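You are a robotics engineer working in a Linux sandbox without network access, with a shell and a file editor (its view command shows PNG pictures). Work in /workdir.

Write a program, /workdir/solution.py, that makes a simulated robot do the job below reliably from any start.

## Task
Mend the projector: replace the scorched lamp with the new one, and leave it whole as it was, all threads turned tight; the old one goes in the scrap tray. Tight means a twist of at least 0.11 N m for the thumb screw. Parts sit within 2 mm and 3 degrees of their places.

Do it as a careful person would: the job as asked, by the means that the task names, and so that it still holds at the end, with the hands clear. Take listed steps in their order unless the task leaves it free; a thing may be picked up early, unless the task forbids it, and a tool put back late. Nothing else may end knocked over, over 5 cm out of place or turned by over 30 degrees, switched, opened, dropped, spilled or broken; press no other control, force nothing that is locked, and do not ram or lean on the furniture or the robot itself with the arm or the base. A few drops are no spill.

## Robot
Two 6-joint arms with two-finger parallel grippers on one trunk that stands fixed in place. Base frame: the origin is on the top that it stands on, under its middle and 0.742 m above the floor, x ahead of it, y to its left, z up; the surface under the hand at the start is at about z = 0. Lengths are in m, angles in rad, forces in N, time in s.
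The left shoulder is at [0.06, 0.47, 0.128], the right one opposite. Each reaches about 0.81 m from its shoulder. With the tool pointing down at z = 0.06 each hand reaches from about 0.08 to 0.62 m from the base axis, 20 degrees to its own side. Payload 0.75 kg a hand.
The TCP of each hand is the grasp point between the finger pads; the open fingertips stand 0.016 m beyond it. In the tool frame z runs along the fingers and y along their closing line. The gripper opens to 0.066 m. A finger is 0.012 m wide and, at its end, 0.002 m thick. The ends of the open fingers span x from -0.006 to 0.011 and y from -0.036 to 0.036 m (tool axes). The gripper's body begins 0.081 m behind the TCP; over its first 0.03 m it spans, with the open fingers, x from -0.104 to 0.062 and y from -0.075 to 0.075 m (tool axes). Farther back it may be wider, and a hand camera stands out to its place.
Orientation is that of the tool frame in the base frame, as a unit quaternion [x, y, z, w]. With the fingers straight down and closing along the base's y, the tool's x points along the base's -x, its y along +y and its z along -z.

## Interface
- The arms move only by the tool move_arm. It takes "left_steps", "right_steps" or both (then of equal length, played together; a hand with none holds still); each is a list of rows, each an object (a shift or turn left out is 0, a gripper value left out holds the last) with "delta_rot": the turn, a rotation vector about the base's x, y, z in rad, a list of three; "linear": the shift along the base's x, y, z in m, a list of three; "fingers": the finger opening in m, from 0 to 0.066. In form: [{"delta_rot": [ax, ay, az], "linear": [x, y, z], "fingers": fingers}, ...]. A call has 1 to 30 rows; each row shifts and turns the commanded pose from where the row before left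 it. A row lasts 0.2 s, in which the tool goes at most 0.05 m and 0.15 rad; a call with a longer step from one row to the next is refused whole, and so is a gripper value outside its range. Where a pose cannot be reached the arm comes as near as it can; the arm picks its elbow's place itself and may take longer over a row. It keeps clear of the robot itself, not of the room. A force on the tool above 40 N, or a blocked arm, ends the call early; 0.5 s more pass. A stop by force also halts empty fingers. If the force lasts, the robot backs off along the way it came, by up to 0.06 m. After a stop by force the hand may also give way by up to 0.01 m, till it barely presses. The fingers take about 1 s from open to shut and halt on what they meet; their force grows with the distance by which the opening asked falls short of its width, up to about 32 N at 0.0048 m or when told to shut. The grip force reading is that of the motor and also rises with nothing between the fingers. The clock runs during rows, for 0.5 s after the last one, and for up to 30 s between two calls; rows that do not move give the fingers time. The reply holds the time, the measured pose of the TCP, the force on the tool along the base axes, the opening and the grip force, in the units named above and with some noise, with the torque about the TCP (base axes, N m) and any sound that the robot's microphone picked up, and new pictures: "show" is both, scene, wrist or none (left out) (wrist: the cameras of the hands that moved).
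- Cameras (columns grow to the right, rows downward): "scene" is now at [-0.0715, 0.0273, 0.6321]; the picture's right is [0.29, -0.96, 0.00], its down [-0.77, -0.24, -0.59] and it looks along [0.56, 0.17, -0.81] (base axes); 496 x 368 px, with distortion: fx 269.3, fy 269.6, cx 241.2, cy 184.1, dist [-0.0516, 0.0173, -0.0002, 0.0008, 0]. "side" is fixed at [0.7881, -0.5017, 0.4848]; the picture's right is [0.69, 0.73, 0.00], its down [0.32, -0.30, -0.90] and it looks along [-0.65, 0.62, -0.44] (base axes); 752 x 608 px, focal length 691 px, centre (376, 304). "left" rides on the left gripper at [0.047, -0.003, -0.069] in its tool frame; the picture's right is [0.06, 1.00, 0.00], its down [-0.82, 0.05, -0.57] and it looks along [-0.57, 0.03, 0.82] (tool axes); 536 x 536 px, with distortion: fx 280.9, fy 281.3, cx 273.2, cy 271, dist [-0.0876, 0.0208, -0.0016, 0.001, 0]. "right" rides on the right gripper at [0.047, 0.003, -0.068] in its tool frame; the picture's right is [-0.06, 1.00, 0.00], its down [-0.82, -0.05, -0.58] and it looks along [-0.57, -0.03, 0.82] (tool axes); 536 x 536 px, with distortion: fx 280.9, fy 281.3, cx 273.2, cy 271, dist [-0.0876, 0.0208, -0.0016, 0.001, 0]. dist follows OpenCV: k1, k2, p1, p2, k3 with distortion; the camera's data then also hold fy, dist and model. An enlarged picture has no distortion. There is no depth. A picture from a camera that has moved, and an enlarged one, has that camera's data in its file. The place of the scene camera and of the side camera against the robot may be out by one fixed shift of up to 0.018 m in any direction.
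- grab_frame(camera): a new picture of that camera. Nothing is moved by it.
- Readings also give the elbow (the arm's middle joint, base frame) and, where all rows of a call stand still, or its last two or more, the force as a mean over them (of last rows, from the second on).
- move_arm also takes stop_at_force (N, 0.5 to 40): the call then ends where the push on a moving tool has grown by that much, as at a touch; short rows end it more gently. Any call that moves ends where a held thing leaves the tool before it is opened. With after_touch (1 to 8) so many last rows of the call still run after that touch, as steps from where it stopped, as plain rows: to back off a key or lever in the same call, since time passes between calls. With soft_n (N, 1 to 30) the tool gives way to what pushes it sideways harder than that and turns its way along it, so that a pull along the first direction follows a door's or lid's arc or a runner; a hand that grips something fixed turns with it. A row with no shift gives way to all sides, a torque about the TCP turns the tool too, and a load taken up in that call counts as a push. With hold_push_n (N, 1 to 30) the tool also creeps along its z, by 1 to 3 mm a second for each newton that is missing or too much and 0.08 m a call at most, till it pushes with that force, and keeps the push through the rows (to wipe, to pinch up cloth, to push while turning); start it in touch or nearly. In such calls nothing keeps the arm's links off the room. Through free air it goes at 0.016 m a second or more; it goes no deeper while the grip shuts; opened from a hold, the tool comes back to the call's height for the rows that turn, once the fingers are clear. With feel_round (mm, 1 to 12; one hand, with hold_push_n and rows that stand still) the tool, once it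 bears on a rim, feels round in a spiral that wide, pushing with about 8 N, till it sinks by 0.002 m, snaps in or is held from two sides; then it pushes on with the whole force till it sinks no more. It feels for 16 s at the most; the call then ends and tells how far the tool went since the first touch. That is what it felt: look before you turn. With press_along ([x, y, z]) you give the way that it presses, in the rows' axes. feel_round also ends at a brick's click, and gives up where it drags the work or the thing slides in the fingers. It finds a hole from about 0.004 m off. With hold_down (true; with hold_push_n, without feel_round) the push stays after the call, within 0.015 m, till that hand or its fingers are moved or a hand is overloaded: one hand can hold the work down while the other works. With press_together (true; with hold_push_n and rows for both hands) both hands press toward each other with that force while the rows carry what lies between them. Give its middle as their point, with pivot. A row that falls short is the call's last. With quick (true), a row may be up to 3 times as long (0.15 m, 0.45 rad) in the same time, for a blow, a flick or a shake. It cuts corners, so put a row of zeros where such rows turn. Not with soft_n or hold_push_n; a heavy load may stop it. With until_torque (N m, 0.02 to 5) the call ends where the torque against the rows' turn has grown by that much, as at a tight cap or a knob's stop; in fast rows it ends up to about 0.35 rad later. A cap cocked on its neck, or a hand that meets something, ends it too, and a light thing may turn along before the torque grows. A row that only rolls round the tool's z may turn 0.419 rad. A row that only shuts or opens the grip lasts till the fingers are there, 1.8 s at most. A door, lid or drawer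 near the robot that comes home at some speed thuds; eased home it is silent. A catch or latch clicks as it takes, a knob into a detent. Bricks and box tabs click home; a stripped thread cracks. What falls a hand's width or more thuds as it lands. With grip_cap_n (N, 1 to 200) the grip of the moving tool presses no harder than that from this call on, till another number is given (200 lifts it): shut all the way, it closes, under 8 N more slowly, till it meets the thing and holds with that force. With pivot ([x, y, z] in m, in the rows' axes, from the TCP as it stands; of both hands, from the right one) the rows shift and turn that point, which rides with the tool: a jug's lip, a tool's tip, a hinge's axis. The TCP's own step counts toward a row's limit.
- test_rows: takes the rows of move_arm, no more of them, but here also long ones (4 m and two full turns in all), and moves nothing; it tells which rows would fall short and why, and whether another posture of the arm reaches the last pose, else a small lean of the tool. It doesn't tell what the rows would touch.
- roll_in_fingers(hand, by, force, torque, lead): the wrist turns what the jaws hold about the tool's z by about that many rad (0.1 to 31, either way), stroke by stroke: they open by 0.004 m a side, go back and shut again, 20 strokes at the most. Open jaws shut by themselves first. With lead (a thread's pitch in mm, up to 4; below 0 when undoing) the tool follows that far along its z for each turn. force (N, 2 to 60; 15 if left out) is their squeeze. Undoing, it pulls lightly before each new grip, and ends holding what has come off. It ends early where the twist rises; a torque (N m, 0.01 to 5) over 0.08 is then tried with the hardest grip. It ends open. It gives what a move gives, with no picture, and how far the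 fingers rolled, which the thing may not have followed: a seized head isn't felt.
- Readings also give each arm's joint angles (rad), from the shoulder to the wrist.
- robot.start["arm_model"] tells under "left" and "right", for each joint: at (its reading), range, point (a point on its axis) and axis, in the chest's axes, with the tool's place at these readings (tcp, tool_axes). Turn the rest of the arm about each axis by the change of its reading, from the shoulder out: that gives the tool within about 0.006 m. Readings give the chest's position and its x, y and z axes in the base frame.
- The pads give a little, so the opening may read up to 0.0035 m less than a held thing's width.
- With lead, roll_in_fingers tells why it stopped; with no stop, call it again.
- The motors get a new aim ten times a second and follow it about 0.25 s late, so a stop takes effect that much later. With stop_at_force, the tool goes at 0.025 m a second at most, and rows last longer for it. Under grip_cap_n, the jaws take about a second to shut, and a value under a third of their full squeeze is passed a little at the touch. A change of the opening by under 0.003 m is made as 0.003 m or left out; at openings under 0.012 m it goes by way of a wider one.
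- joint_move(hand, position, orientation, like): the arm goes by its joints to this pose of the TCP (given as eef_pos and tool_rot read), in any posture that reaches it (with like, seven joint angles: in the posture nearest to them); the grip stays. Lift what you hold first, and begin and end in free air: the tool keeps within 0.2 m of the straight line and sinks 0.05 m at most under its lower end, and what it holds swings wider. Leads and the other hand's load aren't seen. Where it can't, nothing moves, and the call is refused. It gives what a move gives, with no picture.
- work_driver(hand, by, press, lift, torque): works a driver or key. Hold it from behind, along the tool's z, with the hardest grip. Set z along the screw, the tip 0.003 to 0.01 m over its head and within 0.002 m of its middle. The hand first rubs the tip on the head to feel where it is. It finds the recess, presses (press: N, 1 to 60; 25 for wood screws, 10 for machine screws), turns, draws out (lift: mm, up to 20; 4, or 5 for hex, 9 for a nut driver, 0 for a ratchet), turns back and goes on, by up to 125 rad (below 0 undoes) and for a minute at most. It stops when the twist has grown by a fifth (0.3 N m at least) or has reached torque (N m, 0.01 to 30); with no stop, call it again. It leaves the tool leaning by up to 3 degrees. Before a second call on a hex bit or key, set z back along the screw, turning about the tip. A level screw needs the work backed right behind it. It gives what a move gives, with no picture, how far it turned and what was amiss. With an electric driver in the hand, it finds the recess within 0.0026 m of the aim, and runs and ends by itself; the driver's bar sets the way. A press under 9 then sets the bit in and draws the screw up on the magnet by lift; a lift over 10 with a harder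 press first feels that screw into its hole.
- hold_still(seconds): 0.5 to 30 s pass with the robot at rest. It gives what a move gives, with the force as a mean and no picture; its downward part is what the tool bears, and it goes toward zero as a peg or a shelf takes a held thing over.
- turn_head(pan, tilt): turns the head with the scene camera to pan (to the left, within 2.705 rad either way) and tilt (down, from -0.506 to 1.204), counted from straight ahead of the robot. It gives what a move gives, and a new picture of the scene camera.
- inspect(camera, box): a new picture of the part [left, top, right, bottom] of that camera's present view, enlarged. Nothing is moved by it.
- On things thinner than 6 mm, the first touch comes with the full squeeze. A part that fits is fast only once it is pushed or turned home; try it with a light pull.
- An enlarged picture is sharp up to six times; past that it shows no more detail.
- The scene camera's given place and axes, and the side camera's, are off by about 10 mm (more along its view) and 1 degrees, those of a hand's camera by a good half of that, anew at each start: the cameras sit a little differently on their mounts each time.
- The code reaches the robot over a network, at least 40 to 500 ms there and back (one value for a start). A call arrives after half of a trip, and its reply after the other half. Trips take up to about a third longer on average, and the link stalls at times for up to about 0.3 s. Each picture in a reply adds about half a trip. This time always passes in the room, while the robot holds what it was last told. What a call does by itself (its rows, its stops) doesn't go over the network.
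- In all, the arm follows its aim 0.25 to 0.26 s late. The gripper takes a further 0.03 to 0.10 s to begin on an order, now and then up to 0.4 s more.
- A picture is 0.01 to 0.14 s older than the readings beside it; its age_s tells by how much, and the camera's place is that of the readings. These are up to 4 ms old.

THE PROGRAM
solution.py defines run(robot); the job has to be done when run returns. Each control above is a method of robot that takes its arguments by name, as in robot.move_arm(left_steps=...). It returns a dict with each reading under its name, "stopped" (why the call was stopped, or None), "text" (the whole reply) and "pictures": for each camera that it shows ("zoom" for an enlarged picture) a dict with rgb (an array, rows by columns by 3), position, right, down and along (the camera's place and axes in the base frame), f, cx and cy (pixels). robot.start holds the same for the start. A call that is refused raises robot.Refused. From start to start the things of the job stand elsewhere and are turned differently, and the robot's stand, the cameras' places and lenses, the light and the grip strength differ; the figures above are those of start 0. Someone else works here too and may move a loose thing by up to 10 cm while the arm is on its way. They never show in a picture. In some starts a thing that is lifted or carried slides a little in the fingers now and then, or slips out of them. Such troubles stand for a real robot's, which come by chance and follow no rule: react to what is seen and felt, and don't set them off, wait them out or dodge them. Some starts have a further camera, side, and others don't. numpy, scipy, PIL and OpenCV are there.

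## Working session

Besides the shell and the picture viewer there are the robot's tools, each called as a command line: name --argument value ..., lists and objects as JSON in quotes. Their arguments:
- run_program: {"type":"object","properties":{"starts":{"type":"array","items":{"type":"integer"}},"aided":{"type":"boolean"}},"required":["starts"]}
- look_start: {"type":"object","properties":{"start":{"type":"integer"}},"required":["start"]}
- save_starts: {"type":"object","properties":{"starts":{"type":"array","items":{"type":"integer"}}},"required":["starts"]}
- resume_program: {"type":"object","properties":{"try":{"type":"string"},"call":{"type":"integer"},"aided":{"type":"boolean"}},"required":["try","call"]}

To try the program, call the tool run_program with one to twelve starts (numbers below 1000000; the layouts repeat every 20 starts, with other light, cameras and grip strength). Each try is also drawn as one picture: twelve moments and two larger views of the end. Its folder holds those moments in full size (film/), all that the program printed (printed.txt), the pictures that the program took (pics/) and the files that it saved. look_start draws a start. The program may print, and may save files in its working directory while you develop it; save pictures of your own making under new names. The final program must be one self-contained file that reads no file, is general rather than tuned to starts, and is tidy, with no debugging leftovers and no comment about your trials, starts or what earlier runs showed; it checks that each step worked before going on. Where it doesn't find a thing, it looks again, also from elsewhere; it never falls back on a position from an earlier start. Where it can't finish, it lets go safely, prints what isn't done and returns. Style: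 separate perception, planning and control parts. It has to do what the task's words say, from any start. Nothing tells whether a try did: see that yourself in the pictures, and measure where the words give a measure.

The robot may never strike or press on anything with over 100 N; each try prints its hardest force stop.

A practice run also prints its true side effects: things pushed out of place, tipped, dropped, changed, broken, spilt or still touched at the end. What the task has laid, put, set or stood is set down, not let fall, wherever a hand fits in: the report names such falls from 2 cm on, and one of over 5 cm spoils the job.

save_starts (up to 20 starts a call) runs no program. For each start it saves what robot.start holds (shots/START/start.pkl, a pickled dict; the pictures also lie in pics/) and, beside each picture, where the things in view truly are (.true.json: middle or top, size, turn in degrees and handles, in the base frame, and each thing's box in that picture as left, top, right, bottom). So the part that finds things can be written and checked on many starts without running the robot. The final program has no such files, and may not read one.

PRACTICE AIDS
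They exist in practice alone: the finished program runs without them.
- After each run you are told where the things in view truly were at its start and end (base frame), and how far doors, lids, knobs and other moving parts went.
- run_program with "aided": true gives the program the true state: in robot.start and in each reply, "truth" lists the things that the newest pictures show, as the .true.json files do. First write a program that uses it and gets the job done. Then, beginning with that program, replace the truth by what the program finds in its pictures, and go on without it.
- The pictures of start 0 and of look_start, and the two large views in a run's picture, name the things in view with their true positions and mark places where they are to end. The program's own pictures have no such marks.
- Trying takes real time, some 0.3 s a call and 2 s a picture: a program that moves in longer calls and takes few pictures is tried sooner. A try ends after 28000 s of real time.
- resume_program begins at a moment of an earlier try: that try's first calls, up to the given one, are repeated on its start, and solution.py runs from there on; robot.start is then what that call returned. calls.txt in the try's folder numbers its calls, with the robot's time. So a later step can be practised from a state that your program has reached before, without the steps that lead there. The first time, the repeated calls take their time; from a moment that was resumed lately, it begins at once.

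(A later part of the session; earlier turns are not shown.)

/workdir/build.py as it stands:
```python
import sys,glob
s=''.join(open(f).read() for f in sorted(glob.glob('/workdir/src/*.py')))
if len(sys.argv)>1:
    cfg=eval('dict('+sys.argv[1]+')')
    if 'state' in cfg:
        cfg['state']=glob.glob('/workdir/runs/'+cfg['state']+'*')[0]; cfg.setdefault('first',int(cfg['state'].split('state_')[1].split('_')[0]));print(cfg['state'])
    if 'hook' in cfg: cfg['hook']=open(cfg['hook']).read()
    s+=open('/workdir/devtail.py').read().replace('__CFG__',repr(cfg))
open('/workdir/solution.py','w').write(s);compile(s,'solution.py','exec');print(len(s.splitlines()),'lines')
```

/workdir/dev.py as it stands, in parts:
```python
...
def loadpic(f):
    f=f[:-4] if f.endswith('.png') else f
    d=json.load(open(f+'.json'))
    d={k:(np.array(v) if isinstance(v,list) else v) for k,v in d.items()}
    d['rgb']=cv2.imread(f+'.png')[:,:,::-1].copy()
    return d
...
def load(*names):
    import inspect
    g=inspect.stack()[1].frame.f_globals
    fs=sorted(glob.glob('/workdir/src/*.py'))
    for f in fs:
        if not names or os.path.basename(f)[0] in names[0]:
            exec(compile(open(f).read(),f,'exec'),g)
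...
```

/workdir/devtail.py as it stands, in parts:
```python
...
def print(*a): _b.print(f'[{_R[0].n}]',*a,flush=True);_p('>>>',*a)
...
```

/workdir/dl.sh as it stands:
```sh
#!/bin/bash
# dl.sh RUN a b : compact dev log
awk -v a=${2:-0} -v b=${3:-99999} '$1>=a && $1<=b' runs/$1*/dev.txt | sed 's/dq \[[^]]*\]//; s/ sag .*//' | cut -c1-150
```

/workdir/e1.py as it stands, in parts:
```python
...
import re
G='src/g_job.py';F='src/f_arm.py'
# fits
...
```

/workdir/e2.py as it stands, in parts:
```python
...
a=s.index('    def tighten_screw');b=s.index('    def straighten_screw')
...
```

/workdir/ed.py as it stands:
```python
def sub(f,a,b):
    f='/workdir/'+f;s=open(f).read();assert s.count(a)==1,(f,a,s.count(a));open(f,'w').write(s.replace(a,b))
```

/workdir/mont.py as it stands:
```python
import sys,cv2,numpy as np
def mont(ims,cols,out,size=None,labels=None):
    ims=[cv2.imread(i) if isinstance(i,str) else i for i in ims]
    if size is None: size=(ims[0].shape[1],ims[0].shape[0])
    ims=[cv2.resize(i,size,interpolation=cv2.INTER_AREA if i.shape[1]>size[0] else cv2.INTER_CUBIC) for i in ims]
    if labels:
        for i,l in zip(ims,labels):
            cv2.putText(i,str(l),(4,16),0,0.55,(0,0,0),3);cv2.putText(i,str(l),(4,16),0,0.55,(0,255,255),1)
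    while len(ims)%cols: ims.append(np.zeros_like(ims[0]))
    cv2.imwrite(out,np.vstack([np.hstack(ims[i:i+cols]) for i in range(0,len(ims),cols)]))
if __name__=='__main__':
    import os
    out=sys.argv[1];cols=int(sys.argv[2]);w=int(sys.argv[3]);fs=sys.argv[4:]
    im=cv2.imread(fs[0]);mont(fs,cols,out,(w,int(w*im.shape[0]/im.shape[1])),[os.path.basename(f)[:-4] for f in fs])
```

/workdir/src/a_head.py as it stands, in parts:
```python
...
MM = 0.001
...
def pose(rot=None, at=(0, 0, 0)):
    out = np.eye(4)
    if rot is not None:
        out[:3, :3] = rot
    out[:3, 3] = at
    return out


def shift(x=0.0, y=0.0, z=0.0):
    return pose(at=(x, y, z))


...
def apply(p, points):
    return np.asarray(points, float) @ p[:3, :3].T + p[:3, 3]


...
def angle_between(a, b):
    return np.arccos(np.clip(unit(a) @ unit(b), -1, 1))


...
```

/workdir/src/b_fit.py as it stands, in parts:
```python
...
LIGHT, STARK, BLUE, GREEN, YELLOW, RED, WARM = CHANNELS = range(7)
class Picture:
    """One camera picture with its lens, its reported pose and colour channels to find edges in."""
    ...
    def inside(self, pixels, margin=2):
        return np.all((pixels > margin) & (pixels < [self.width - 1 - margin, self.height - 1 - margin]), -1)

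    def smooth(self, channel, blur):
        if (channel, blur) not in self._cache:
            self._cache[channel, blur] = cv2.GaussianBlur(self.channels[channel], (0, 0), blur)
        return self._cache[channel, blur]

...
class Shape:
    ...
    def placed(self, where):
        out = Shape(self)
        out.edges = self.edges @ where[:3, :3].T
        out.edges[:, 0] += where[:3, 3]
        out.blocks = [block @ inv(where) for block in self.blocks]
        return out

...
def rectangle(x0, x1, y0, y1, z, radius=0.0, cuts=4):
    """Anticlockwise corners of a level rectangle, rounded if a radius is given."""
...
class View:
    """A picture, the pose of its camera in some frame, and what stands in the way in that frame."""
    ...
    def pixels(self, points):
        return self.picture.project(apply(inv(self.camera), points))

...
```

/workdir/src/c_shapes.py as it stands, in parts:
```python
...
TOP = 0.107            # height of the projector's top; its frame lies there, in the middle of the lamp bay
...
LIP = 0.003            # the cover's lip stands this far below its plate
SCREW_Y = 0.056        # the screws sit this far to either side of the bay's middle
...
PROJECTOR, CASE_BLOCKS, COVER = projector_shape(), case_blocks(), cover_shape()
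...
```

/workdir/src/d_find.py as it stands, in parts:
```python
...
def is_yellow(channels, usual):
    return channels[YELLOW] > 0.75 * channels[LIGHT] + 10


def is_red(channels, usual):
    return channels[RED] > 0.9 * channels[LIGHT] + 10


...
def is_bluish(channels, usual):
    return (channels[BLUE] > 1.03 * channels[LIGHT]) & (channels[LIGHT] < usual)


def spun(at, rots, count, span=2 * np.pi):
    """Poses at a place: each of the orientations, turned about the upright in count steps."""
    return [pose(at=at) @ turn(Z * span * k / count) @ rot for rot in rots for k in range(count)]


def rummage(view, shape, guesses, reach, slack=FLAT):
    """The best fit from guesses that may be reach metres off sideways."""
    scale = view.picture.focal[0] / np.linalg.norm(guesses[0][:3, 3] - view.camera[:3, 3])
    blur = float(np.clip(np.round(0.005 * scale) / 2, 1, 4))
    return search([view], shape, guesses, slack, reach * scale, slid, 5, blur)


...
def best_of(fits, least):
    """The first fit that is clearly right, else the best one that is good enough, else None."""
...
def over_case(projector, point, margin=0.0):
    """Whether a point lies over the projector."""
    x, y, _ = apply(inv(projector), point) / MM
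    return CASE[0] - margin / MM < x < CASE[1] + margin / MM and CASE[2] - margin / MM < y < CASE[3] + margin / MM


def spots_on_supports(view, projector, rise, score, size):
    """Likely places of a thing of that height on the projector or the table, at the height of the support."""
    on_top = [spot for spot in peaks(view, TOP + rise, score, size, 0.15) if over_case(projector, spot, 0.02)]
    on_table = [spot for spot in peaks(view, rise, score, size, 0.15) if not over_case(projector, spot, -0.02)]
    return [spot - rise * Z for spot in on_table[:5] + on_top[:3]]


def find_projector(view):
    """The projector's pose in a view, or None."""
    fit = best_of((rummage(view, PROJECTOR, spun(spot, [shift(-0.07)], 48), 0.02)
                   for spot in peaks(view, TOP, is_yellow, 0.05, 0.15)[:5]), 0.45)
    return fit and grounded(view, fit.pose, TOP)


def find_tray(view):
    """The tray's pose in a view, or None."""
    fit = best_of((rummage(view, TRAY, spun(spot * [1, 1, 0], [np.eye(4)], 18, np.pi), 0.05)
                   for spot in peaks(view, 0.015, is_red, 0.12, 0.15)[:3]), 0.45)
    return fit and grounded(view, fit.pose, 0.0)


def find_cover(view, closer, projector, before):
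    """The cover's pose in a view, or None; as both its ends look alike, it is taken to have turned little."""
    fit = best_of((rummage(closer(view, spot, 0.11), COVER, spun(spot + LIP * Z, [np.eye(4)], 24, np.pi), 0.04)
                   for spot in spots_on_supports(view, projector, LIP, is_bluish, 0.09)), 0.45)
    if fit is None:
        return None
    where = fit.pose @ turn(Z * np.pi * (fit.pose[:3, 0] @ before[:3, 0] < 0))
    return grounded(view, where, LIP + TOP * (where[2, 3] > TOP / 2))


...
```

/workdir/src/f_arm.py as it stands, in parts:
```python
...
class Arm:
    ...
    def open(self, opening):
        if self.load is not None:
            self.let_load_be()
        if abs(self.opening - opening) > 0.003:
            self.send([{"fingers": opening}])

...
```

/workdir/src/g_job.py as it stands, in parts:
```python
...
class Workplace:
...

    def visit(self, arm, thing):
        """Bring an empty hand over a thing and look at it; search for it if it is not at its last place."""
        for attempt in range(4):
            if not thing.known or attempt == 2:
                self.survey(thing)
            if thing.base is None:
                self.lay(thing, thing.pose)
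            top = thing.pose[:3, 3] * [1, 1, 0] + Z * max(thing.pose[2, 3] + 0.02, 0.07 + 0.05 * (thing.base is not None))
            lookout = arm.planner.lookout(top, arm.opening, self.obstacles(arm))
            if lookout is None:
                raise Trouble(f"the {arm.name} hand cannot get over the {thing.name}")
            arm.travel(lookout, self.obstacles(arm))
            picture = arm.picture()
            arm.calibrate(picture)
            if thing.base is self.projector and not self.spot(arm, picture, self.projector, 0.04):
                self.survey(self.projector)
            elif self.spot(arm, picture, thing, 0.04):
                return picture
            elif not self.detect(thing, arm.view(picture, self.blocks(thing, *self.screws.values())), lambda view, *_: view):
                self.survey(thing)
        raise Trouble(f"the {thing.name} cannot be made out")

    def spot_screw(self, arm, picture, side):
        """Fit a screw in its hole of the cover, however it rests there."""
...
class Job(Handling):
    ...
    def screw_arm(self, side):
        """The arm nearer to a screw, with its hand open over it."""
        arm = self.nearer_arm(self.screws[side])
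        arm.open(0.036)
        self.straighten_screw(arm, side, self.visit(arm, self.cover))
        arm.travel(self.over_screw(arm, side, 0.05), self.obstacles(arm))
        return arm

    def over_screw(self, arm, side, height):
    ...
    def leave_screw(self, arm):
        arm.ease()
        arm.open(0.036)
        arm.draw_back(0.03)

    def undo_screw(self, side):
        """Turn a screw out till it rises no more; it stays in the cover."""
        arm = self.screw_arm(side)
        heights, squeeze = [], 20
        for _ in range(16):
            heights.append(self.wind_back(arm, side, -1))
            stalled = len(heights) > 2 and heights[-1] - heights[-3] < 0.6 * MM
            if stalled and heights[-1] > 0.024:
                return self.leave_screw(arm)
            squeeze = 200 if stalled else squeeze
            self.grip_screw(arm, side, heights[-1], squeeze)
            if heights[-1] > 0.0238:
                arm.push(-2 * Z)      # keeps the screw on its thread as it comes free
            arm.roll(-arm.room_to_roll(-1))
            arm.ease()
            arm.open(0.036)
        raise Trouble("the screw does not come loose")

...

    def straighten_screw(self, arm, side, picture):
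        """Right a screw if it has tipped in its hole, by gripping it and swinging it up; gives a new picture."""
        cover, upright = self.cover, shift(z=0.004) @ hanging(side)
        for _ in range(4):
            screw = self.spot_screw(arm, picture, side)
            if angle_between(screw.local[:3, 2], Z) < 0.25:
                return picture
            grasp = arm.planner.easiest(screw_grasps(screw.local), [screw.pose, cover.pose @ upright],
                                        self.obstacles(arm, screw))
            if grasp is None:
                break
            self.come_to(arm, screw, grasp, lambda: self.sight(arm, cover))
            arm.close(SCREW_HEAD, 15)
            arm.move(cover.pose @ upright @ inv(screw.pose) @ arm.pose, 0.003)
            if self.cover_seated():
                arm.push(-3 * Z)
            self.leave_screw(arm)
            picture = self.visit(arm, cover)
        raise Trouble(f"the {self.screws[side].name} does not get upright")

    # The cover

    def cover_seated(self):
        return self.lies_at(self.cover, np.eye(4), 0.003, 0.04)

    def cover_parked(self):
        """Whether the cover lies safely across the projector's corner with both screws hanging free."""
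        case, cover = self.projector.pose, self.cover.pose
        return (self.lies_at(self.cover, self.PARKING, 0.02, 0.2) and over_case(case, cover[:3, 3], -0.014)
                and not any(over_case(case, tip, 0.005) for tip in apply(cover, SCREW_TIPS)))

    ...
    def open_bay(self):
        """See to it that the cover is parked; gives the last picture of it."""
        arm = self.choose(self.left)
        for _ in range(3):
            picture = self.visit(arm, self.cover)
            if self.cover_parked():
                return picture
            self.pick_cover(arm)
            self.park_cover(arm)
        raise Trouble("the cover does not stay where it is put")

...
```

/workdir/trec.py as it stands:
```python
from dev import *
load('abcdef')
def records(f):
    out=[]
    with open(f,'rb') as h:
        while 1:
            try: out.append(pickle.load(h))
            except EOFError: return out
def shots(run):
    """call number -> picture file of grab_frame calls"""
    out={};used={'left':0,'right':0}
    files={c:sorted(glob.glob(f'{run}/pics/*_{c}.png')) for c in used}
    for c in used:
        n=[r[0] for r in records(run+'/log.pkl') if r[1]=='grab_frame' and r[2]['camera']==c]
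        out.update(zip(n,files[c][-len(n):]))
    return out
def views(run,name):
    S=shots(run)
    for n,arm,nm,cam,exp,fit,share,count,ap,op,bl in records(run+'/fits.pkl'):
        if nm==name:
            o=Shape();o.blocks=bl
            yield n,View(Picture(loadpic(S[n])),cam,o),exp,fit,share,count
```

```bash
cd /workdir && cat > t_cov.py <<'E'
from trec import *
np.set_printoptions(precision=3,suppress=True,linewidth=200)
P=shift(.271,-.052,TOP)
fs=sorted(glob.glob('runs/048*/pics/*scene.png'))
for f in fs:
    pic=Picture(loadpic(f));v=View(pic,pic.reported,CASE_BLOCKS.placed(P))
    px=v.pixels(np.array([[.259,.03,.112],[.3,.1,.107],[.1,0,0]]))
    print(f,[pic.rgb[int(p[1])-1:int(p[1])+2,int(p[0])-1:int(p[0])+2].mean((0,1)).round() for p in px])
    print(np.array(spots_on_supports(v,P,LIP,is_bluish,.09)))
for s in range(20):
    f=f'shots/{s}/pics/000_scene';pic=Picture(loadpic(f));T=json.load(open(f+'.true.json'))
    T=T if isinstance(T,list) else list(T.values())[0]
    c=[t for t in T if t['name']=='lamp cover']
    if not c: continue
    c=np.array(c[0]['centre']);P=shift(c[0],c[1],TOP);v=View(pic,pic.reported,CASE_BLOCKS.placed(P))
    sp=np.array(spots_on_supports(v,P,LIP,is_bluish,.09))
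    g=np.array([c+[x,y,0] for x in np.arange(-.03,.03,.005) for y in np.arange(-.05,.05,.005)])
    px=v.pixels(g).astype(int);q=v.pixels(np.array([.1,0.1,0])).astype(int)
    print(s,np.median(pic.rgb[px[:,1],px[:,0]],0),pic.rgb[q[1],q[0]],len(sp),len(sp) and np.linalg.norm(sp-c,axis=1).min().round(3))
E
python3 t_cov.py
```

```text
runs/048_start50/pics/290_scene.png [array([110., 108., 111.], dtype=float32), array([205., 196., 186.], dtype=float32), array([161., 143., 108.], dtype=float32)]
[[-0.12  -0.065  0.   ]
 [ 0.65  -0.51   0.   ]]
runs/048_start50/pics/292_scene.png [array([115., 114., 117.], dtype=float32), array([198., 189., 180.], dtype=float32), array([154., 136., 101.], dtype=float32)]
[[-0.05 -0.11  0.  ]]
runs/048_start50/pics/294_scene.png [array([114., 112., 115.], dtype=float32), array([200., 192., 182.], dtype=float32), array([156., 137., 101.], dtype=float32)]
[[-0.135  0.035  0.   ]
 [ 0.65  -0.5    0.   ]]
runs/048_start50/pics/296_scene.png [array([66., 65., 65.], dtype=float32), array([196., 188., 178.], dtype=float32), array([152., 134.,  98.], dtype=float32)]
[[ 0.645 -0.505  0.   ]]Traceback (most recent call last):
  File "/workdir/t_cov.py", line 13, in <module>
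    c=[t for t in T if t['name']=='lamp cover']
                  ^
TypeError: 'float' object is not iterable
```

save_starts --starts '[100,101,102,103,104,105,106,107,108,109,110,111,112,113,114,115,116,117,118,119]'

```text
shots/100: start.pkl, pics/000_scene.true.json, pics/000_right.true.json, pics/000_left.true.json, pics/000_side.true.json
shots/101: start.pkl, pics/000_scene.true.json, pics/000_right.true.json, pics/000_left.true.json, pics/000_side.true.json
shots/102: start.pkl, pics/000_scene.true.json, pics/000_right.true.json, pics/000_left.true.json, pics/000_side.true.json
shots/103: start.pkl, pics/000_scene.true.json, pics/000_right.true.json, pics/000_left.true.json, pics/000_side.true.json
shots/104: start.pkl, pics/000_scene.true.json, pics/000_right.true.json, pics/000_left.true.json, pics/000_side.true.json
shots/105: start.pkl, pics/000_scene.true.json, pics/000_right.true.json, pics/000_left.true.json, pics/000_side.true.json
shots/106: start.pkl, pics/000_scene.true.json, pics/000_right.true.json, pics/000_left.true.json, pics/000_side.true.json
shots/107: start.pkl, pics/000_scene.true.json, pics/000_right.true.json, pics/000_left.true.json, pics/000_side.true.json
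shots/108: start.pkl, pics/000_scene.true.json, pics/000_right.true.json, pics/000_left.true.json, pics/000_side.true.json
shots/109: start.pkl, pics/000_scene.true.json, pics/000_right.true.json, pics/000_left.true.json, pics/000_side.true.json
shots/110: start.pkl, pics/000_scene.true.json, pics/000_right.true.json, pics/000_left.true.json, pics/000_side.true.json
shots/111: start.pkl, pics/000_scene.true.json, pics/000_right.true.json, pics/000_left.true.json, pics/000_side.true.json
shots/112: start.pkl, pics/000_scene.true.json, pics/000_right.true.json, pics/000_left.true.json, pics/000_side.true.json
shots/113: start.pkl, pics/000_scene.true.json, pics/000_right.true.json, pics/000_left.true.json, pics/000_side.true.json
shots/114: start.pkl, pics/000_scene.true.json, pics/000_right.true.json, pics/000_left.true.json, pics/000_side.true.json
shots/115: start.pkl, pics/000_scene.true.json, pics/000_right.true.json, pics/000_left.true.json, pics/000_side.true.json
shots/116: start.pkl, pics/000_scene.true.json, pics/000_right.true.json, pics/000_left.true.json, pics/000_side.true.json
shots/117: start.pkl, pics/000_scene.true.json, pics/000_right.true.json, pics/000_left.true.json, pics/000_side.true.json
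shots/118: start.pkl, pics/000_scene.true.json, pics/000_right.true.json, pics/000_left.true.json, pics/000_side.true.json
shots/119: start.pkl, pics/000_scene.true.json, pics/000_right.true.json, pics/000_left.true.json, pics/000_side.true.json
```

save_starts --starts '[120,121,122,123,124,125,126,127,128,129,130,131,132,133,134,135,136,137,138,139]'

```text
shots/120: start.pkl, pics/000_scene.true.json, pics/000_right.true.json, pics/000_left.true.json, pics/000_side.true.json
shots/121: start.pkl, pics/000_scene.true.json, pics/000_right.true.json, pics/000_left.true.json, pics/000_side.true.json
shots/122: start.pkl, pics/000_scene.true.json, pics/000_right.true.json, pics/000_left.true.json, pics/000_side.true.json
shots/123: start.pkl, pics/000_scene.true.json, pics/000_right.true.json, pics/000_left.true.json, pics/000_side.true.json
shots/124: start.pkl, pics/000_scene.true.json, pics/000_right.true.json, pics/000_left.true.json, pics/000_side.true.json
shots/125: start.pkl, pics/000_scene.true.json, pics/000_right.true.json, pics/000_left.true.json, pics/000_side.true.json
shots/126: start.pkl, pics/000_scene.true.json, pics/000_right.true.json, pics/000_left.true.json, pics/000_side.true.json
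shots/127: start.pkl, pics/000_scene.true.json, pics/000_right.true.json, pics/000_left.true.json, pics/000_side.true.json
shots/128: start.pkl, pics/000_scene.true.json, pics/000_right.true.json, pics/000_left.true.json, pics/000_side.true.json
shots/129: start.pkl, pics/000_scene.true.json, pics/000_right.true.json, pics/000_left.true.json, pics/000_side.true.json
shots/130: start.pkl, pics/000_scene.true.json, pics/000_right.true.json, pics/000_left.true.json, pics/000_side.true.json
shots/131: start.pkl, pics/000_scene.true.json, pics/000_right.true.json, pics/000_left.true.json, pics/000_side.true.json
shots/132: start.pkl, pics/000_scene.true.json, pics/000_right.true.json, pics/000_left.true.json, pics/000_side.true.json
shots/133: start.pkl, pics/000_scene.true.json, pics/000_right.true.json, pics/000_left.true.json, pics/000_side.true.json
shots/134: start.pkl, pics/000_scene.true.json, pics/000_right.true.json, pics/000_left.true.json, pics/000_side.true.json
shots/135: start.pkl, pics/000_scene.true.json, pics/000_right.true.json, pics/000_left.true.json, pics/000_side.true.json
shots/136: start.pkl, pics/000_scene.true.json, pics/000_right.true.json, pics/000_left.true.json, pics/000_side.true.json
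shots/137: start.pkl, pics/000_scene.true.json, pics/000_right.true.json, pics/000_left.true.json, pics/000_side.true.json
shots/138: start.pkl, pics/000_scene.true.json, pics/000_right.true.json, pics/000_left.true.json, pics/000_side.true.json
shots/139: start.pkl, pics/000_scene.true.json, pics/000_right.true.json, pics/000_left.true.json, pics/000_side.true.json
```

```bash
cd /workdir && python3 - <<'E'
from ed import sub
sub('src/d_find.py','''    return (channels[BLUE] > 1.03 * channels[LIGHT]) & (channels[LIGHT] < usual)
''','''    blueness = channels[BLUE] / (channels[LIGHT] + 0.1)
    white = np.median(blueness[channels[LIGHT] >= np.percentile(channels[LIGHT], 98)])
    return (blueness > 1.025 * white) & (channels[LIGHT] < usual) & (channels[LIGHT] > 0.35 * usual)
''')
E
head -c 600 shots/100/pics/000_scene.true.json; cat > t_cov.py <<'E'
from trec import *
import time
np.set_printoptions(precision=3,suppress=True,linewidth=200)
P=shift(.271,-.052,TOP)
for f in sorted(glob.glob('runs/048*/pics/*scene.png'))+glob.glob('runs/048*/pics/*left.png'):
    pic=Picture(loadpic(f));v=View(pic,pic.reported,CASE_BLOCKS.placed(P))
    sp=np.array(spots_on_supports(v,P,LIP,is_bluish,.09))
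    w=find_cover(v,lambda v,*a:v,P,P)
    print(f,np.linalg.norm(sp-[.259,-.002,.11],axis=1),w is not None and w[:3,3])
for s in list(range(20))+list(range(100,140)):
    f=f'shots/{s}/pics/000_scene';pic=Picture(loadpic(f));T=json.load(open(f+'.true.json'))
    T=[x for x in T.values() if isinstance(x,list) and x and isinstance(x[0],dict)][0]
    c=[t for t in T if t['name']=='lamp cover']
    if not c: continue
    c=np.array(c[0]['centre']);P=shift(c[0],c[1],TOP);v=View(pic,pic.reported,CASE_BLOCKS.placed(P))
    sp=np.array(spots_on_supports(v,P,LIP,is_bluish,.09))
    g=np.array([c+[x,y,0] for x in np.arange(-.03,.03,.005) for y in np.arange(-.05,.05,.005)])
    px=v.pixels(g).astype(int)
    w=find_cover(v,lambda v,*a:v,P,P);d=np.linalg.norm(sp-c,axis=1)
    p=find_projector(View(pic,pic.reported))
    print(s,np.median(pic.rgb[px[:,1],px[:,0]],0),len(sp),d.argmin(),d.min().round(3),w is not None and (w[:3,3]-c),'proj',p is not None and (p[:2,3]-c[:2]))
E
python3 t_cov.py
```

```text
{"time_s": 0.0, "things": [{"name": "lamp cover", "centre": [0.271, 0.048, 0.115], "size": [0.138, 0.084, 0.023], "yaw": -90.0, "tilt": 0, "foot_top_z": [0.104, 0.127], "box": [225, 182, 283, 218]}, {"name": "new lamp", "centre": [0.224, 0.399, 0.03], "size": [0.078, 0.06, 0.077], "yaw": 139.0, "tilt": 90, "foot_top_z": [0.0, 0.06], "box": [112, 194, 152, 230]}, {"name": "thumb screw", "centre": [0.271, 0.104, 0.113], "size": [0.021, 0.021, 0.031], "yaw": -90.0, "tilt": 0, "foot_top_z": [0.097, 0.128], "box": [228, 188, 238, 199]}, {"name": "thumb screw", "centre": [0.271, -0.008, 0.113], "sizruns/048_start50/pics/290_scene.png [0.306 0.389 0.65  0.755 0.771 0.019 0.112] [ 0.254 -0.023  0.11 ]
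runs/048_start50/pics/292_scene.png [0.345 0.803 0.757 0.765 0.801 0.029 0.118] [ 0.265 -0.029  0.11 ]
runs/048_start50/pics/294_scene.png [0.411 0.643 0.006 0.113] [ 0.251 -0.009  0.11 ]
runs/048_start50/pics/296_scene.png [0.768 0.647 0.774 0.025 0.101] [ 0.246 -0.027  0.11 ]
runs/048_start50/pics/287_left.png [0.573 0.278] False
0 [113. 123. 132.] 4 2 0.024 [ 0.022  0.01  -0.005] proj [0.023 0.01 ]
1 [120.  125.  130.5] 6 4 0.03 [ 0.026 -0.001 -0.005] proj [ 0.027 -0.001]
2 [109. 114. 120.] 4 2 0.01 [-0.007  0.001 -0.005] proj [-0.007  0.002]
3 [141. 129. 125.] 5 4 0.031 [ 0.027 -0.011 -0.005] proj [ 0.028 -0.01 ]
4 [135.  140.5 149. ] 7 5 0.009 [ 0.005  0.002 -0.005] proj [0.005 0.001]
5 [104.5 106.  112.5] 4 3 0.022 [ 0.017 -0.008 -0.005] proj [ 0.018 -0.008]
6 [123.  124.5 134.5] 4 3 0.027 [ 0.017  0.014 -0.005] proj [0.018 0.014]
7 [116.5 121.  130. ] 5 3 0.016 [-0.003 -0.009 -0.005] proj [-0.002 -0.009]
8 [121. 126. 135.] 4 2 0.021 [ 0.021 -0.001 -0.005] proj [ 0.022 -0.   ]
9 [112.5 117.5 125.5] 5 3 0.015 [ 0.002 -0.011 -0.005] proj [ 0.003 -0.012]
10 [122.5 127.5 137. ] 5 3 0.012 [ 0.012  0.006 -0.005] proj [0.013 0.006]
11 [109.5 115.  124. ] 4 2 0.025 [ 0.023 -0.003 -0.005] proj [ 0.024 -0.003]
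12 [143.  143.5 109.5] 5 3 0.037 [-0.033  0.003 -0.005] proj [-0.032  0.003]
13 [107.  108.5 111. ] 6 4 0.019 [ 0.003  0.018 -0.005] proj [0.004 0.018]
14 [129. 139. 151.] 6 4 0.036 [ 0.216  0.144 -0.112] proj [ 0.035 -0.007]
15 [105.  132.  155.5] 7 5 0.02 [-0.012 -0.008 -0.005] proj [-0.015 -0.008]
16 [138. 137. 142.] 6 4 0.013 [-0.006 -0.002 -0.005] proj [-0.006 -0.001]
17 [120.  120.5 123.5] 5 4 0.031 [ 0.017 -0.025 -0.005] proj [ 0.018 -0.025]
18 [141. 137. 139.] 5 3 0.027 [ 0.021 -0.02  -0.005] proj [ 0.021 -0.02 ]
19 [118.5 130.  141.5] 6 4 0.025 [ 0.025  0.002 -0.005] proj [0.026 0.002]
100 [123.5 126.5 136. ] 5 3 0.009 [ 0.008  0.003 -0.005] proj [0.009 0.003]
101 [120. 126. 137.] 6 4 0.016 [-0.005  0.015 -0.005] proj [-0.004  0.015]
102 [117.  120.5 128. ] 5 3 0.029 [-0.001 -0.031 -0.005] proj [-0.001 -0.03 ]
103 [114. 115. 113.] 3 2 0.015 [ 0.007  0.012 -0.005] proj [0.007 0.013]
104 [105. 106. 106.] 7 5 0.016 False proj [-0.009 -0.007]
105 [132.5 135.  141. ] 3 2 0.022 [-0.012  0.019 -0.005] proj [-0.011  0.019]
106 [119. 120. 121.] 4 3 0.024 [ 0.013 -0.019 -0.005] proj [ 0.014 -0.02 ]
107 [120. 118. 121.] 4 2 0.015 [-0.002 -0.013 -0.005] proj [-0.002 -0.012]
108 [132.  135.  144.5] 4 2 0.025 [ 0.005 -0.021 -0.005] proj [ 0.006 -0.021]
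109 [122. 122. 126.] 5 3 0.021 [ 0.012 -0.008 -0.005] proj [ 0.013 -0.008]
110 [114.5 120.  127. ] 7 5 0.016 [ 0.013  0.007 -0.005] proj [0.014 0.007]
111 [119.  121.5 127. ] 5 4 0.016 [ 0.014 -0.005 -0.005] proj [ 0.015 -0.005]
112 [116. 117. 121.] 5 3 0.033 [ 0.006  0.03  -0.005] proj [0.007 0.03 ]
113 [116.  117.5 125. ] 5 3 0.023 [-0.009 -0.016 -0.005] proj [-0.009 -0.016]
114 [104. 111. 116.] 5 3 0.011 [-0.004  0.008 -0.005] proj [-0.003  0.007]
115 [113.  116.5 123.5] 5 3 0.022 [-0.008  0.014 -0.005] proj [-0.007  0.014]
116 [120.  123.5 128. ] 6 4 0.02 [-0.016 -0.009 -0.005] proj [-0.016 -0.008]
117 [145.5 150.5 154. ] 6 5 0.035 [ 0.029 -0.021 -0.005] proj [ 0.03  -0.021]
118 [130.  131.5 138. ] 4 3 0.016 [-0.007 -0.014 -0.005] proj [-0.007 -0.014]
119 [123. 133. 145.] 7 5 0.019 [-0.018  0.01  -0.005] proj [-0.017  0.01 ]
120 [103.5 111.  114.5] 4 2 0.022 [-0.016 -0.015 -0.005] proj [-0.015 -0.015]
121 [121.5 126.5 136. ] 6 4 0.01 [-0.006  0.001 -0.005] proj [-0.005  0.001]
122 [137.5 140.  138.5] 5 3 0.033 [-0.028 -0.007 -0.005] proj [-0.027 -0.007]
123 [119. 120. 127.] 5 3 0.018 [ 0.013  0.005 -0.005] proj [0.014 0.005]
124 [135. 131. 132.] 4 3 0.019 [ 0.001  0.019 -0.005] proj [0.002 0.018]
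125 [104.  105.  105.5] 4 2 0.016 [ 0.005 -0.015 -0.005] proj [ 0.005 -0.015]
126 [125.5 129.  137. ] 6 4 0.013 [-0.003 -0.009 -0.005] proj [-0.003 -0.009]
127 [139.5 142.  150. ] 5 3 0.023 [-0.018  0.004 -0.005] proj False
128 [ 98.   97.5 104. ] 5 3 0.016 [-0.005 -0.015 -0.005] proj [-0.004 -0.015]
129 [109. 118. 128.] 4 2 0.021 [ 0.012 -0.012 -0.005] proj [ 0.013 -0.012]
130 [129. 127. 131.] 5 3 0.021 [ 0.009  0.019 -0.005] proj [0.011 0.019]
131 [102.5 107.  111.5] 6 4 0.022 [ 0.008 -0.019 -0.005] proj [ 0.009 -0.019]
132 [105.  106.5 107.5] 4 2 0.011 [ 0.001 -0.007 -0.005] proj [ 0.002 -0.007]
133 [ 98. 106. 116.] 6 4 0.009 [-0.002 -0.    -0.005] proj [-0.002 -0.   ]
134 [144. 147. 146.] 5 3 0.032 [-0.031 -0.003 -0.005] proj [-0.03  -0.003]
135 [153.5 151.  151. ] 6 4 0.024 [-0.022  0.008 -0.005] proj [-0.022  0.008]
136 [131.5 134.  140. ] 6 4 0.011 [ 0.003  0.011 -0.005] proj [0.003 0.011]
137 [129. 124. 127.] 3 2 0.018 [-0.016 -0.005 -0.005] proj [-0.015 -0.007]
138 [152.  149.5 149. ] 4 3 0.03 [ 0.031 -0.001 -0.005] proj [ 0.032 -0.   ]
139 [116. 127. 141.] 7 5 0.015 [ 0.007  0.018 -0.005] proj [0.008 0.017]
```

```bash
cd /workdir && python3 mont.py /tmp/m.png 3 500 shots/127/pics/000_scene.png shots/104/pics/000_scene.png shots/14/pics/000_scene.png
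```

```text
(no output)
```

View /tmp/m.png

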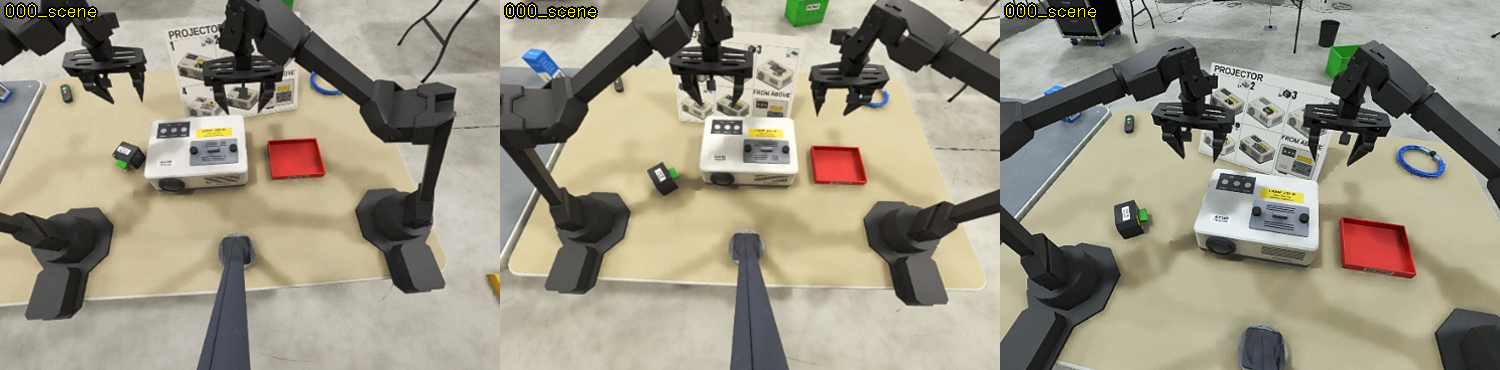

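```bash
cd /workdir && cat > t_col.py <<'E'
from trec import *
np.set_printoptions(precision=2,suppress=True,linewidth=200)
R=[]
for s in list(range(20))+list(range(100,140)):
    f=f'shots/{s}/pics/000_scene';pic=Picture(loadpic(f));T={t['name']:t for t in json.load(open(f+'.true.json'))['things']}
    L,Yc,Rd=[pic.smooth(c,1.0) for c in (LIGHT,YELLOW,RED)]
    def crop(a,n): b=T[n]['box'];return a[max(b[1],0):b[3],max(b[0],0):b[2]]
    y=(Yc-10)/(L+1e-3);r=(Rd-10)/(L+1e-3)
    v=View(pic,pic.reported);px=v.pixels(np.array([[x,yy,0] for x in (.1,.2,.3,.4) for yy in np.arange(-.4,.5,.05)]));px=px[pic.inside(px)].astype(int)
    ty=y[px[:,1],px[:,0]];tr=r[px[:,1],px[:,0]]
    R.append([s,np.percentile(crop(y,'white projector'),98),np.median(ty),np.percentile(crop(r,'scrap tray'),50) if 'scrap tray' in T else 9,np.median(tr)])
R=np.array(R)
for k,n in ((1,'label'),(2,'table y'),(3,'tray'),(4,'table r')):
    o=np.argsort(R[:,k]);print(n,R[o[:5]][:,[0,k]].tolist().__repr__()[:0],R[o[:6],k],R[o[:6],0],'..',np.median(R[:,k]).round(2),'..',R[o[-4:],k],R[o[-4:],0])
E
python3 t_col.py
```

```text
label  [0.6  0.63 0.63 0.63 0.63 0.64] [102. 117. 127.   7.  15. 108.] .. 0.73 .. [0.79 0.79 0.81 0.82] [106.   2. 131. 136.]
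table y  [-0.1   0.06  0.11  0.11  0.11  0.11] [ 15. 102. 139. 119.  14. 133.] .. 0.14 .. [0.18 0.18 0.19 0.2 ] [ 12. 132. 103.   3.]
tray  [1.01 1.16 1.18 1.18 1.18 1.18] [ 15. 139. 133. 129. 101.   0.] .. 1.25 .. [1.34 1.35 1.37 1.38] [112. 108.   3. 128.]
table r  [-0.2  -0.04 -0.04 -0.04 -0.03 -0.03] [ 15.   0. 129. 139.  14. 120.] .. 0.02 .. [0.07 0.07 0.08 0.15] [137. 130. 124.   3.]
```

```bash
cd /workdir && python3 - <<'E'
from ed import sub
sub('src/d_find.py','channels[YELLOW] > 0.75 *','channels[YELLOW] > 0.45 *')
sub('src/d_find.py','channels[RED] > 0.9 *','channels[RED] > 0.6 *')
E
cat > t_all.py <<'E'
from trec import *
np.set_printoptions(precision=3,suppress=True,linewidth=200)
bad=0
for s in list(range(20))+list(range(100,140)):
  for gain in ((1,1,1),(1.25,1.1,.95),(.7,.8,.9)):
    f=f'shots/{s}/pics/000_scene';d=loadpic(f);d['rgb']=np.clip(d['rgb']*np.array(gain),0,255);pic=Picture(d);T={t['name']:np.array(t['centre']) for t in json.load(open(f+'.true.json'))['things']}
    c=T['lamp cover'];v=View(pic,pic.reported)
    p=find_projector(v)
    if p is None or np.linalg.norm(p[:2,3]-c[:2])>.045: print(s,gain,'projector',p);continue
    P=shift(c[0],c[1],TOP);v=View(pic,pose(at=P[:3,3]-p[:3,3])@pic.reported,CASE_BLOCKS.placed(P))
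    for n,w in (('scrap tray',find_tray(v)),('lamp cover',find_cover(v,lambda v,*a:v,P,P))):
        if n in T and (w is None or np.linalg.norm(w[:2,3]-T[n][:2])>.02): print(s,gain,n,w is not None and w[:3,3]-T[n])
    if 'new lamp' in T:
        sp=np.array(spots_on_supports(v,P,.035,is_dark,.07));dd=np.linalg.norm(sp[:,:2]-T['new lamp'][:2],axis=1)
        if dd.min()>.04: print(s,gain,'lamp spot',dd.min())
print('done')
E
time python3 t_all.py
```

```text
Traceback (most recent call last):
  File "/workdir/t_all.py", line 6, in <module>
    f=f'shots/{s}/pics/000_scene';d=loadpic(f);d['rgb']=np.clip(d['rgb']*np.array(gain),0,255);pic=Picture(d);T={t['name']:np.array(t['centre']) for t in json.load(open(f+'.true.json'))['things']}
                                                                                                                                    ~^^^^^^^^^^
KeyError: 'centre'

real	0m0.532s
user	0m0.671s
sys	0m0.056s
```

```bash
cd /workdir && sed -i "s/\['things'\]}/['things'] if 'centre' in t}/" t_all.py && time python3 t_all.py
```

```text
1 (1.25, 1.1, 0.95) lamp cover False
3 (1.25, 1.1, 0.95) lamp cover False
6 (1.25, 1.1, 0.95) lamp cover False
12 (1, 1, 1) lamp spot 0.24118250351134463
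12 (1.25, 1.1, 0.95) lamp spot 0.24118250351134463
12 (0.7, 0.8, 0.9) lamp spot 0.24118250351134463
16 (1.25, 1.1, 0.95) lamp cover False
17 (1.25, 1.1, 0.95) lamp cover False
18 (1.25, 1.1, 0.95) lamp cover False
100 (1, 1, 1) lamp spot 0.24552392958732097
100 (1.25, 1.1, 0.95) lamp spot 0.24552392958732097
100 (0.7, 0.8, 0.9) lamp spot 0.24552392958732097
103 (1.25, 1.1, 0.95) lamp cover False
104 (1.25, 1.1, 0.95) lamp cover False
105 (1.25, 1.1, 0.95) lamp cover False
106 (1.25, 1.1, 0.95) lamp cover False
107 (1.25, 1.1, 0.95) lamp cover False
108 (1.25, 1.1, 0.95) lamp cover False
109 (1.25, 1.1, 0.95) lamp cover False
111 (1.25, 1.1, 0.95) lamp cover False
112 (1, 1, 1) lamp spot 0.040607881008492934
112 (1.25, 1.1, 0.95) lamp cover False
112 (1.25, 1.1, 0.95) lamp spot 0.040607881008492934
112 (0.7, 0.8, 0.9) lamp spot 0.040607881008492934
113 (1.25, 1.1, 0.95) lamp cover False
117 (1.25, 1.1, 0.95) lamp cover False
118 (1.25, 1.1, 0.95) lamp cover False
120 (1, 1, 1) lamp spot 0.22168671588527886
120 (1.25, 1.1, 0.95) lamp spot 0.22168671588527886
120 (0.7, 0.8, 0.9) lamp spot 0.21762352813976796
122 (1.25, 1.1, 0.95) lamp cover False
123 (1.25, 1.1, 0.95) lamp cover False
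124 (1.25, 1.1, 0.95) lamp cover False
135 (1.25, 1.1, 0.95) lamp cover False
136 (1.25, 1.1, 0.95) lamp cover False
137 (1.25, 1.1, 0.95) lamp cover False
138 (1.25, 1.1, 0.95) lamp cover False
done
real	4m9.138s
user	5m26.715s
sys	0m1.226s
```

```bash
cd /workdir && cat > e3.py <<'E'
from ed import sub
G='src/g_job.py';D='src/d_find.py'
sub(D,'blueness > 1.025 * white','blueness > 1.015 * white')
sub(D,'''    fit = best_of((rummage(closer(view, spot, 0.11), COVER, spun(spot + LIP * Z, [np.eye(4)], 24, np.pi), 0.04)
                   for spot in spots_on_supports(view, projector, LIP, is_bluish, 0.09)), 0.45)
''','''    nearby = before[:3, 3] * [1, 1, 0] + rectangle(-35, 35, -35, 35, 0) * MM
    spots = spots_on_supports(view, projector, LIP, is_bluish, 0.09)
    spots += [spot + TOP * Z * over_case(projector, spot) for spot in nearby]
    fit = best_of((rummage(closer(view, spot, 0.11), COVER, spun(spot + LIP * Z, [np.eye(4)], 24, np.pi), 0.04)
                   for spot in spots), 0.45)
''')
sub(G,'''    def visit(self, arm, thing):
        """Bring an empty hand over a thing and look at it; search for it if it is not at its last place."""
''','''    def visit(self, arm, thing, point=(0, 0, 0)):
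        """Bring an empty hand over a point of a thing and look; search for the thing if it is not at its last place.

        Gives the picture.
        """
''')
sub(G,'''            top = thing.pose[:3, 3] * [1, 1, 0] + Z * max(thing.pose[2, 3] + 0.02, 0.07 + 0.05 * (thing.base is not None))
''','''            top = apply(thing.pose, point)
            top[2] = max(top[2] + 0.02, 0.07 if thing.base is None else 0.12)
''')
sub(G,"        self.straighten_screw(arm, side, self.visit(arm, self.cover))\n","        self.straighten_screw(arm, side)\n")
sub(G,'''    def straighten_screw(self, arm, side, picture):
        """Right a screw if it has tipped in its hole, by gripping it and swinging it up; gives a new picture."""
''','''    def straighten_screw(self, arm, side):
        """Look at a screw and, if it has tipped in its hole, grip it and swing it upright."""
''')
sub(G,'''        for _ in range(4):
            screw = self.spot_screw(arm, picture, side)
            if angle_between(screw.local[:3, 2], Z) < 0.25:
                return picture
''','''        for _ in range(4):
            screw = self.spot_screw(arm, self.visit(arm, cover, side * 0.6 * SCREW_Y * Y), side)
            if angle_between(screw.local[:3, 2], Z) < 0.25:
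                return
''')
sub(G,'''            self.leave_screw(arm)
            picture = self.visit(arm, cover)
''','''            self.leave_screw(arm)
''')
sub(G,'''        """See to it that the cover is parked; gives the last picture of it."""
''','''        """See to it that the cover is parked."""
''')
sub(G,'''            picture = self.visit(arm, self.cover)
            if self.cover_parked():
                return picture
''','''            self.visit(arm, self.cover)
            if self.cover_parked():
                return
''')
sub(G,'''        picture = self.visit(arm, cover)
        if self.cover_seated():
            return
        if not self.cover_parked():
            picture = self.open_bay()
        for side in self.screws:
            picture = self.straighten_screw(arm, side, picture)
''','''        self.visit(arm, cover)
        if self.cover_seated():
            return
        if not self.cover_parked():
            self.open_bay()
        for side in self.screws:
            self.straighten_screw(arm, side)
''')
E
python3 e3.py && python3 build.py "halt=0,state='047_start50/state_4_244'"
```

```text
/workdir/runs/047_start50/state_4_244.pkl
2080 lines
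```

resume_program --try "047_start50" --call 244

```text
start 50: the program ran to its end; ended at 962 s after 339 calls; force stops 0; side effects: none; picture: runs/051_start50/film.png
truly, at the start (base frame, m): lamp cover middle [0.271, -0.052, 0.115], turned -90.0 degrees; new lamp middle [0.158, 0.276, 0.03], turned -52.0 degrees; thumb screw middle [0.271, 0.004, 0.113], turned -90.0 degrees; thumb screw middle [0.271, -0.108, 0.113], turned -90.0 degrees; scrap tray top [0.29, -0.31, 0.004], turned -90.0 degrees; white projector middle [0.3, 0.0, 0.054], turned -90.0 degrees; leaflet middle [0.611, 0.11, 0.133], turned -86.0 degrees; scrap tray middle [0.29, -0.31, 0.014], turned -90.0 degrees
truly, at the end (base frame, m): lamp cover middle [0.271, -0.051, 0.115], turned -90.0 degrees; new lamp middle [0.271, -0.052, 0.065], turned -90.0 degrees; thumb screw middle [0.271, 0.004, 0.113], turned -47.0 degrees; thumb screw middle [0.271, -0.108, 0.113], turned -34.0 degrees; scorched lamp middle [0.292, -0.34, 0.043], turned -91.0 degrees; scrap tray top [0.29, -0.31, 0.004], turned -90.0 degrees; scrap tray middle [0.29, -0.31, 0.014], turned -90.0 degrees; coiled network cable middle [0.66, -0.52, 0.01], turned -50.0 degrees; slide clicker middle [0.68, 0.58, 0.009], turned -65.0 degrees
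[310] put the new lamp in: the new lamp slipped from the fingers
[583] The projector is mended.
[583] END t 962 cpu 24
```

```bash
cd /workdir && ./dl.sh 049 | grep -E "STEP|detect|spot screw|>>>|met|roll|!" | cut -c1-120
```

```text
awk: fatal: cannot open file `runs/049*/dev.txt' for reading: No such file or directory
```

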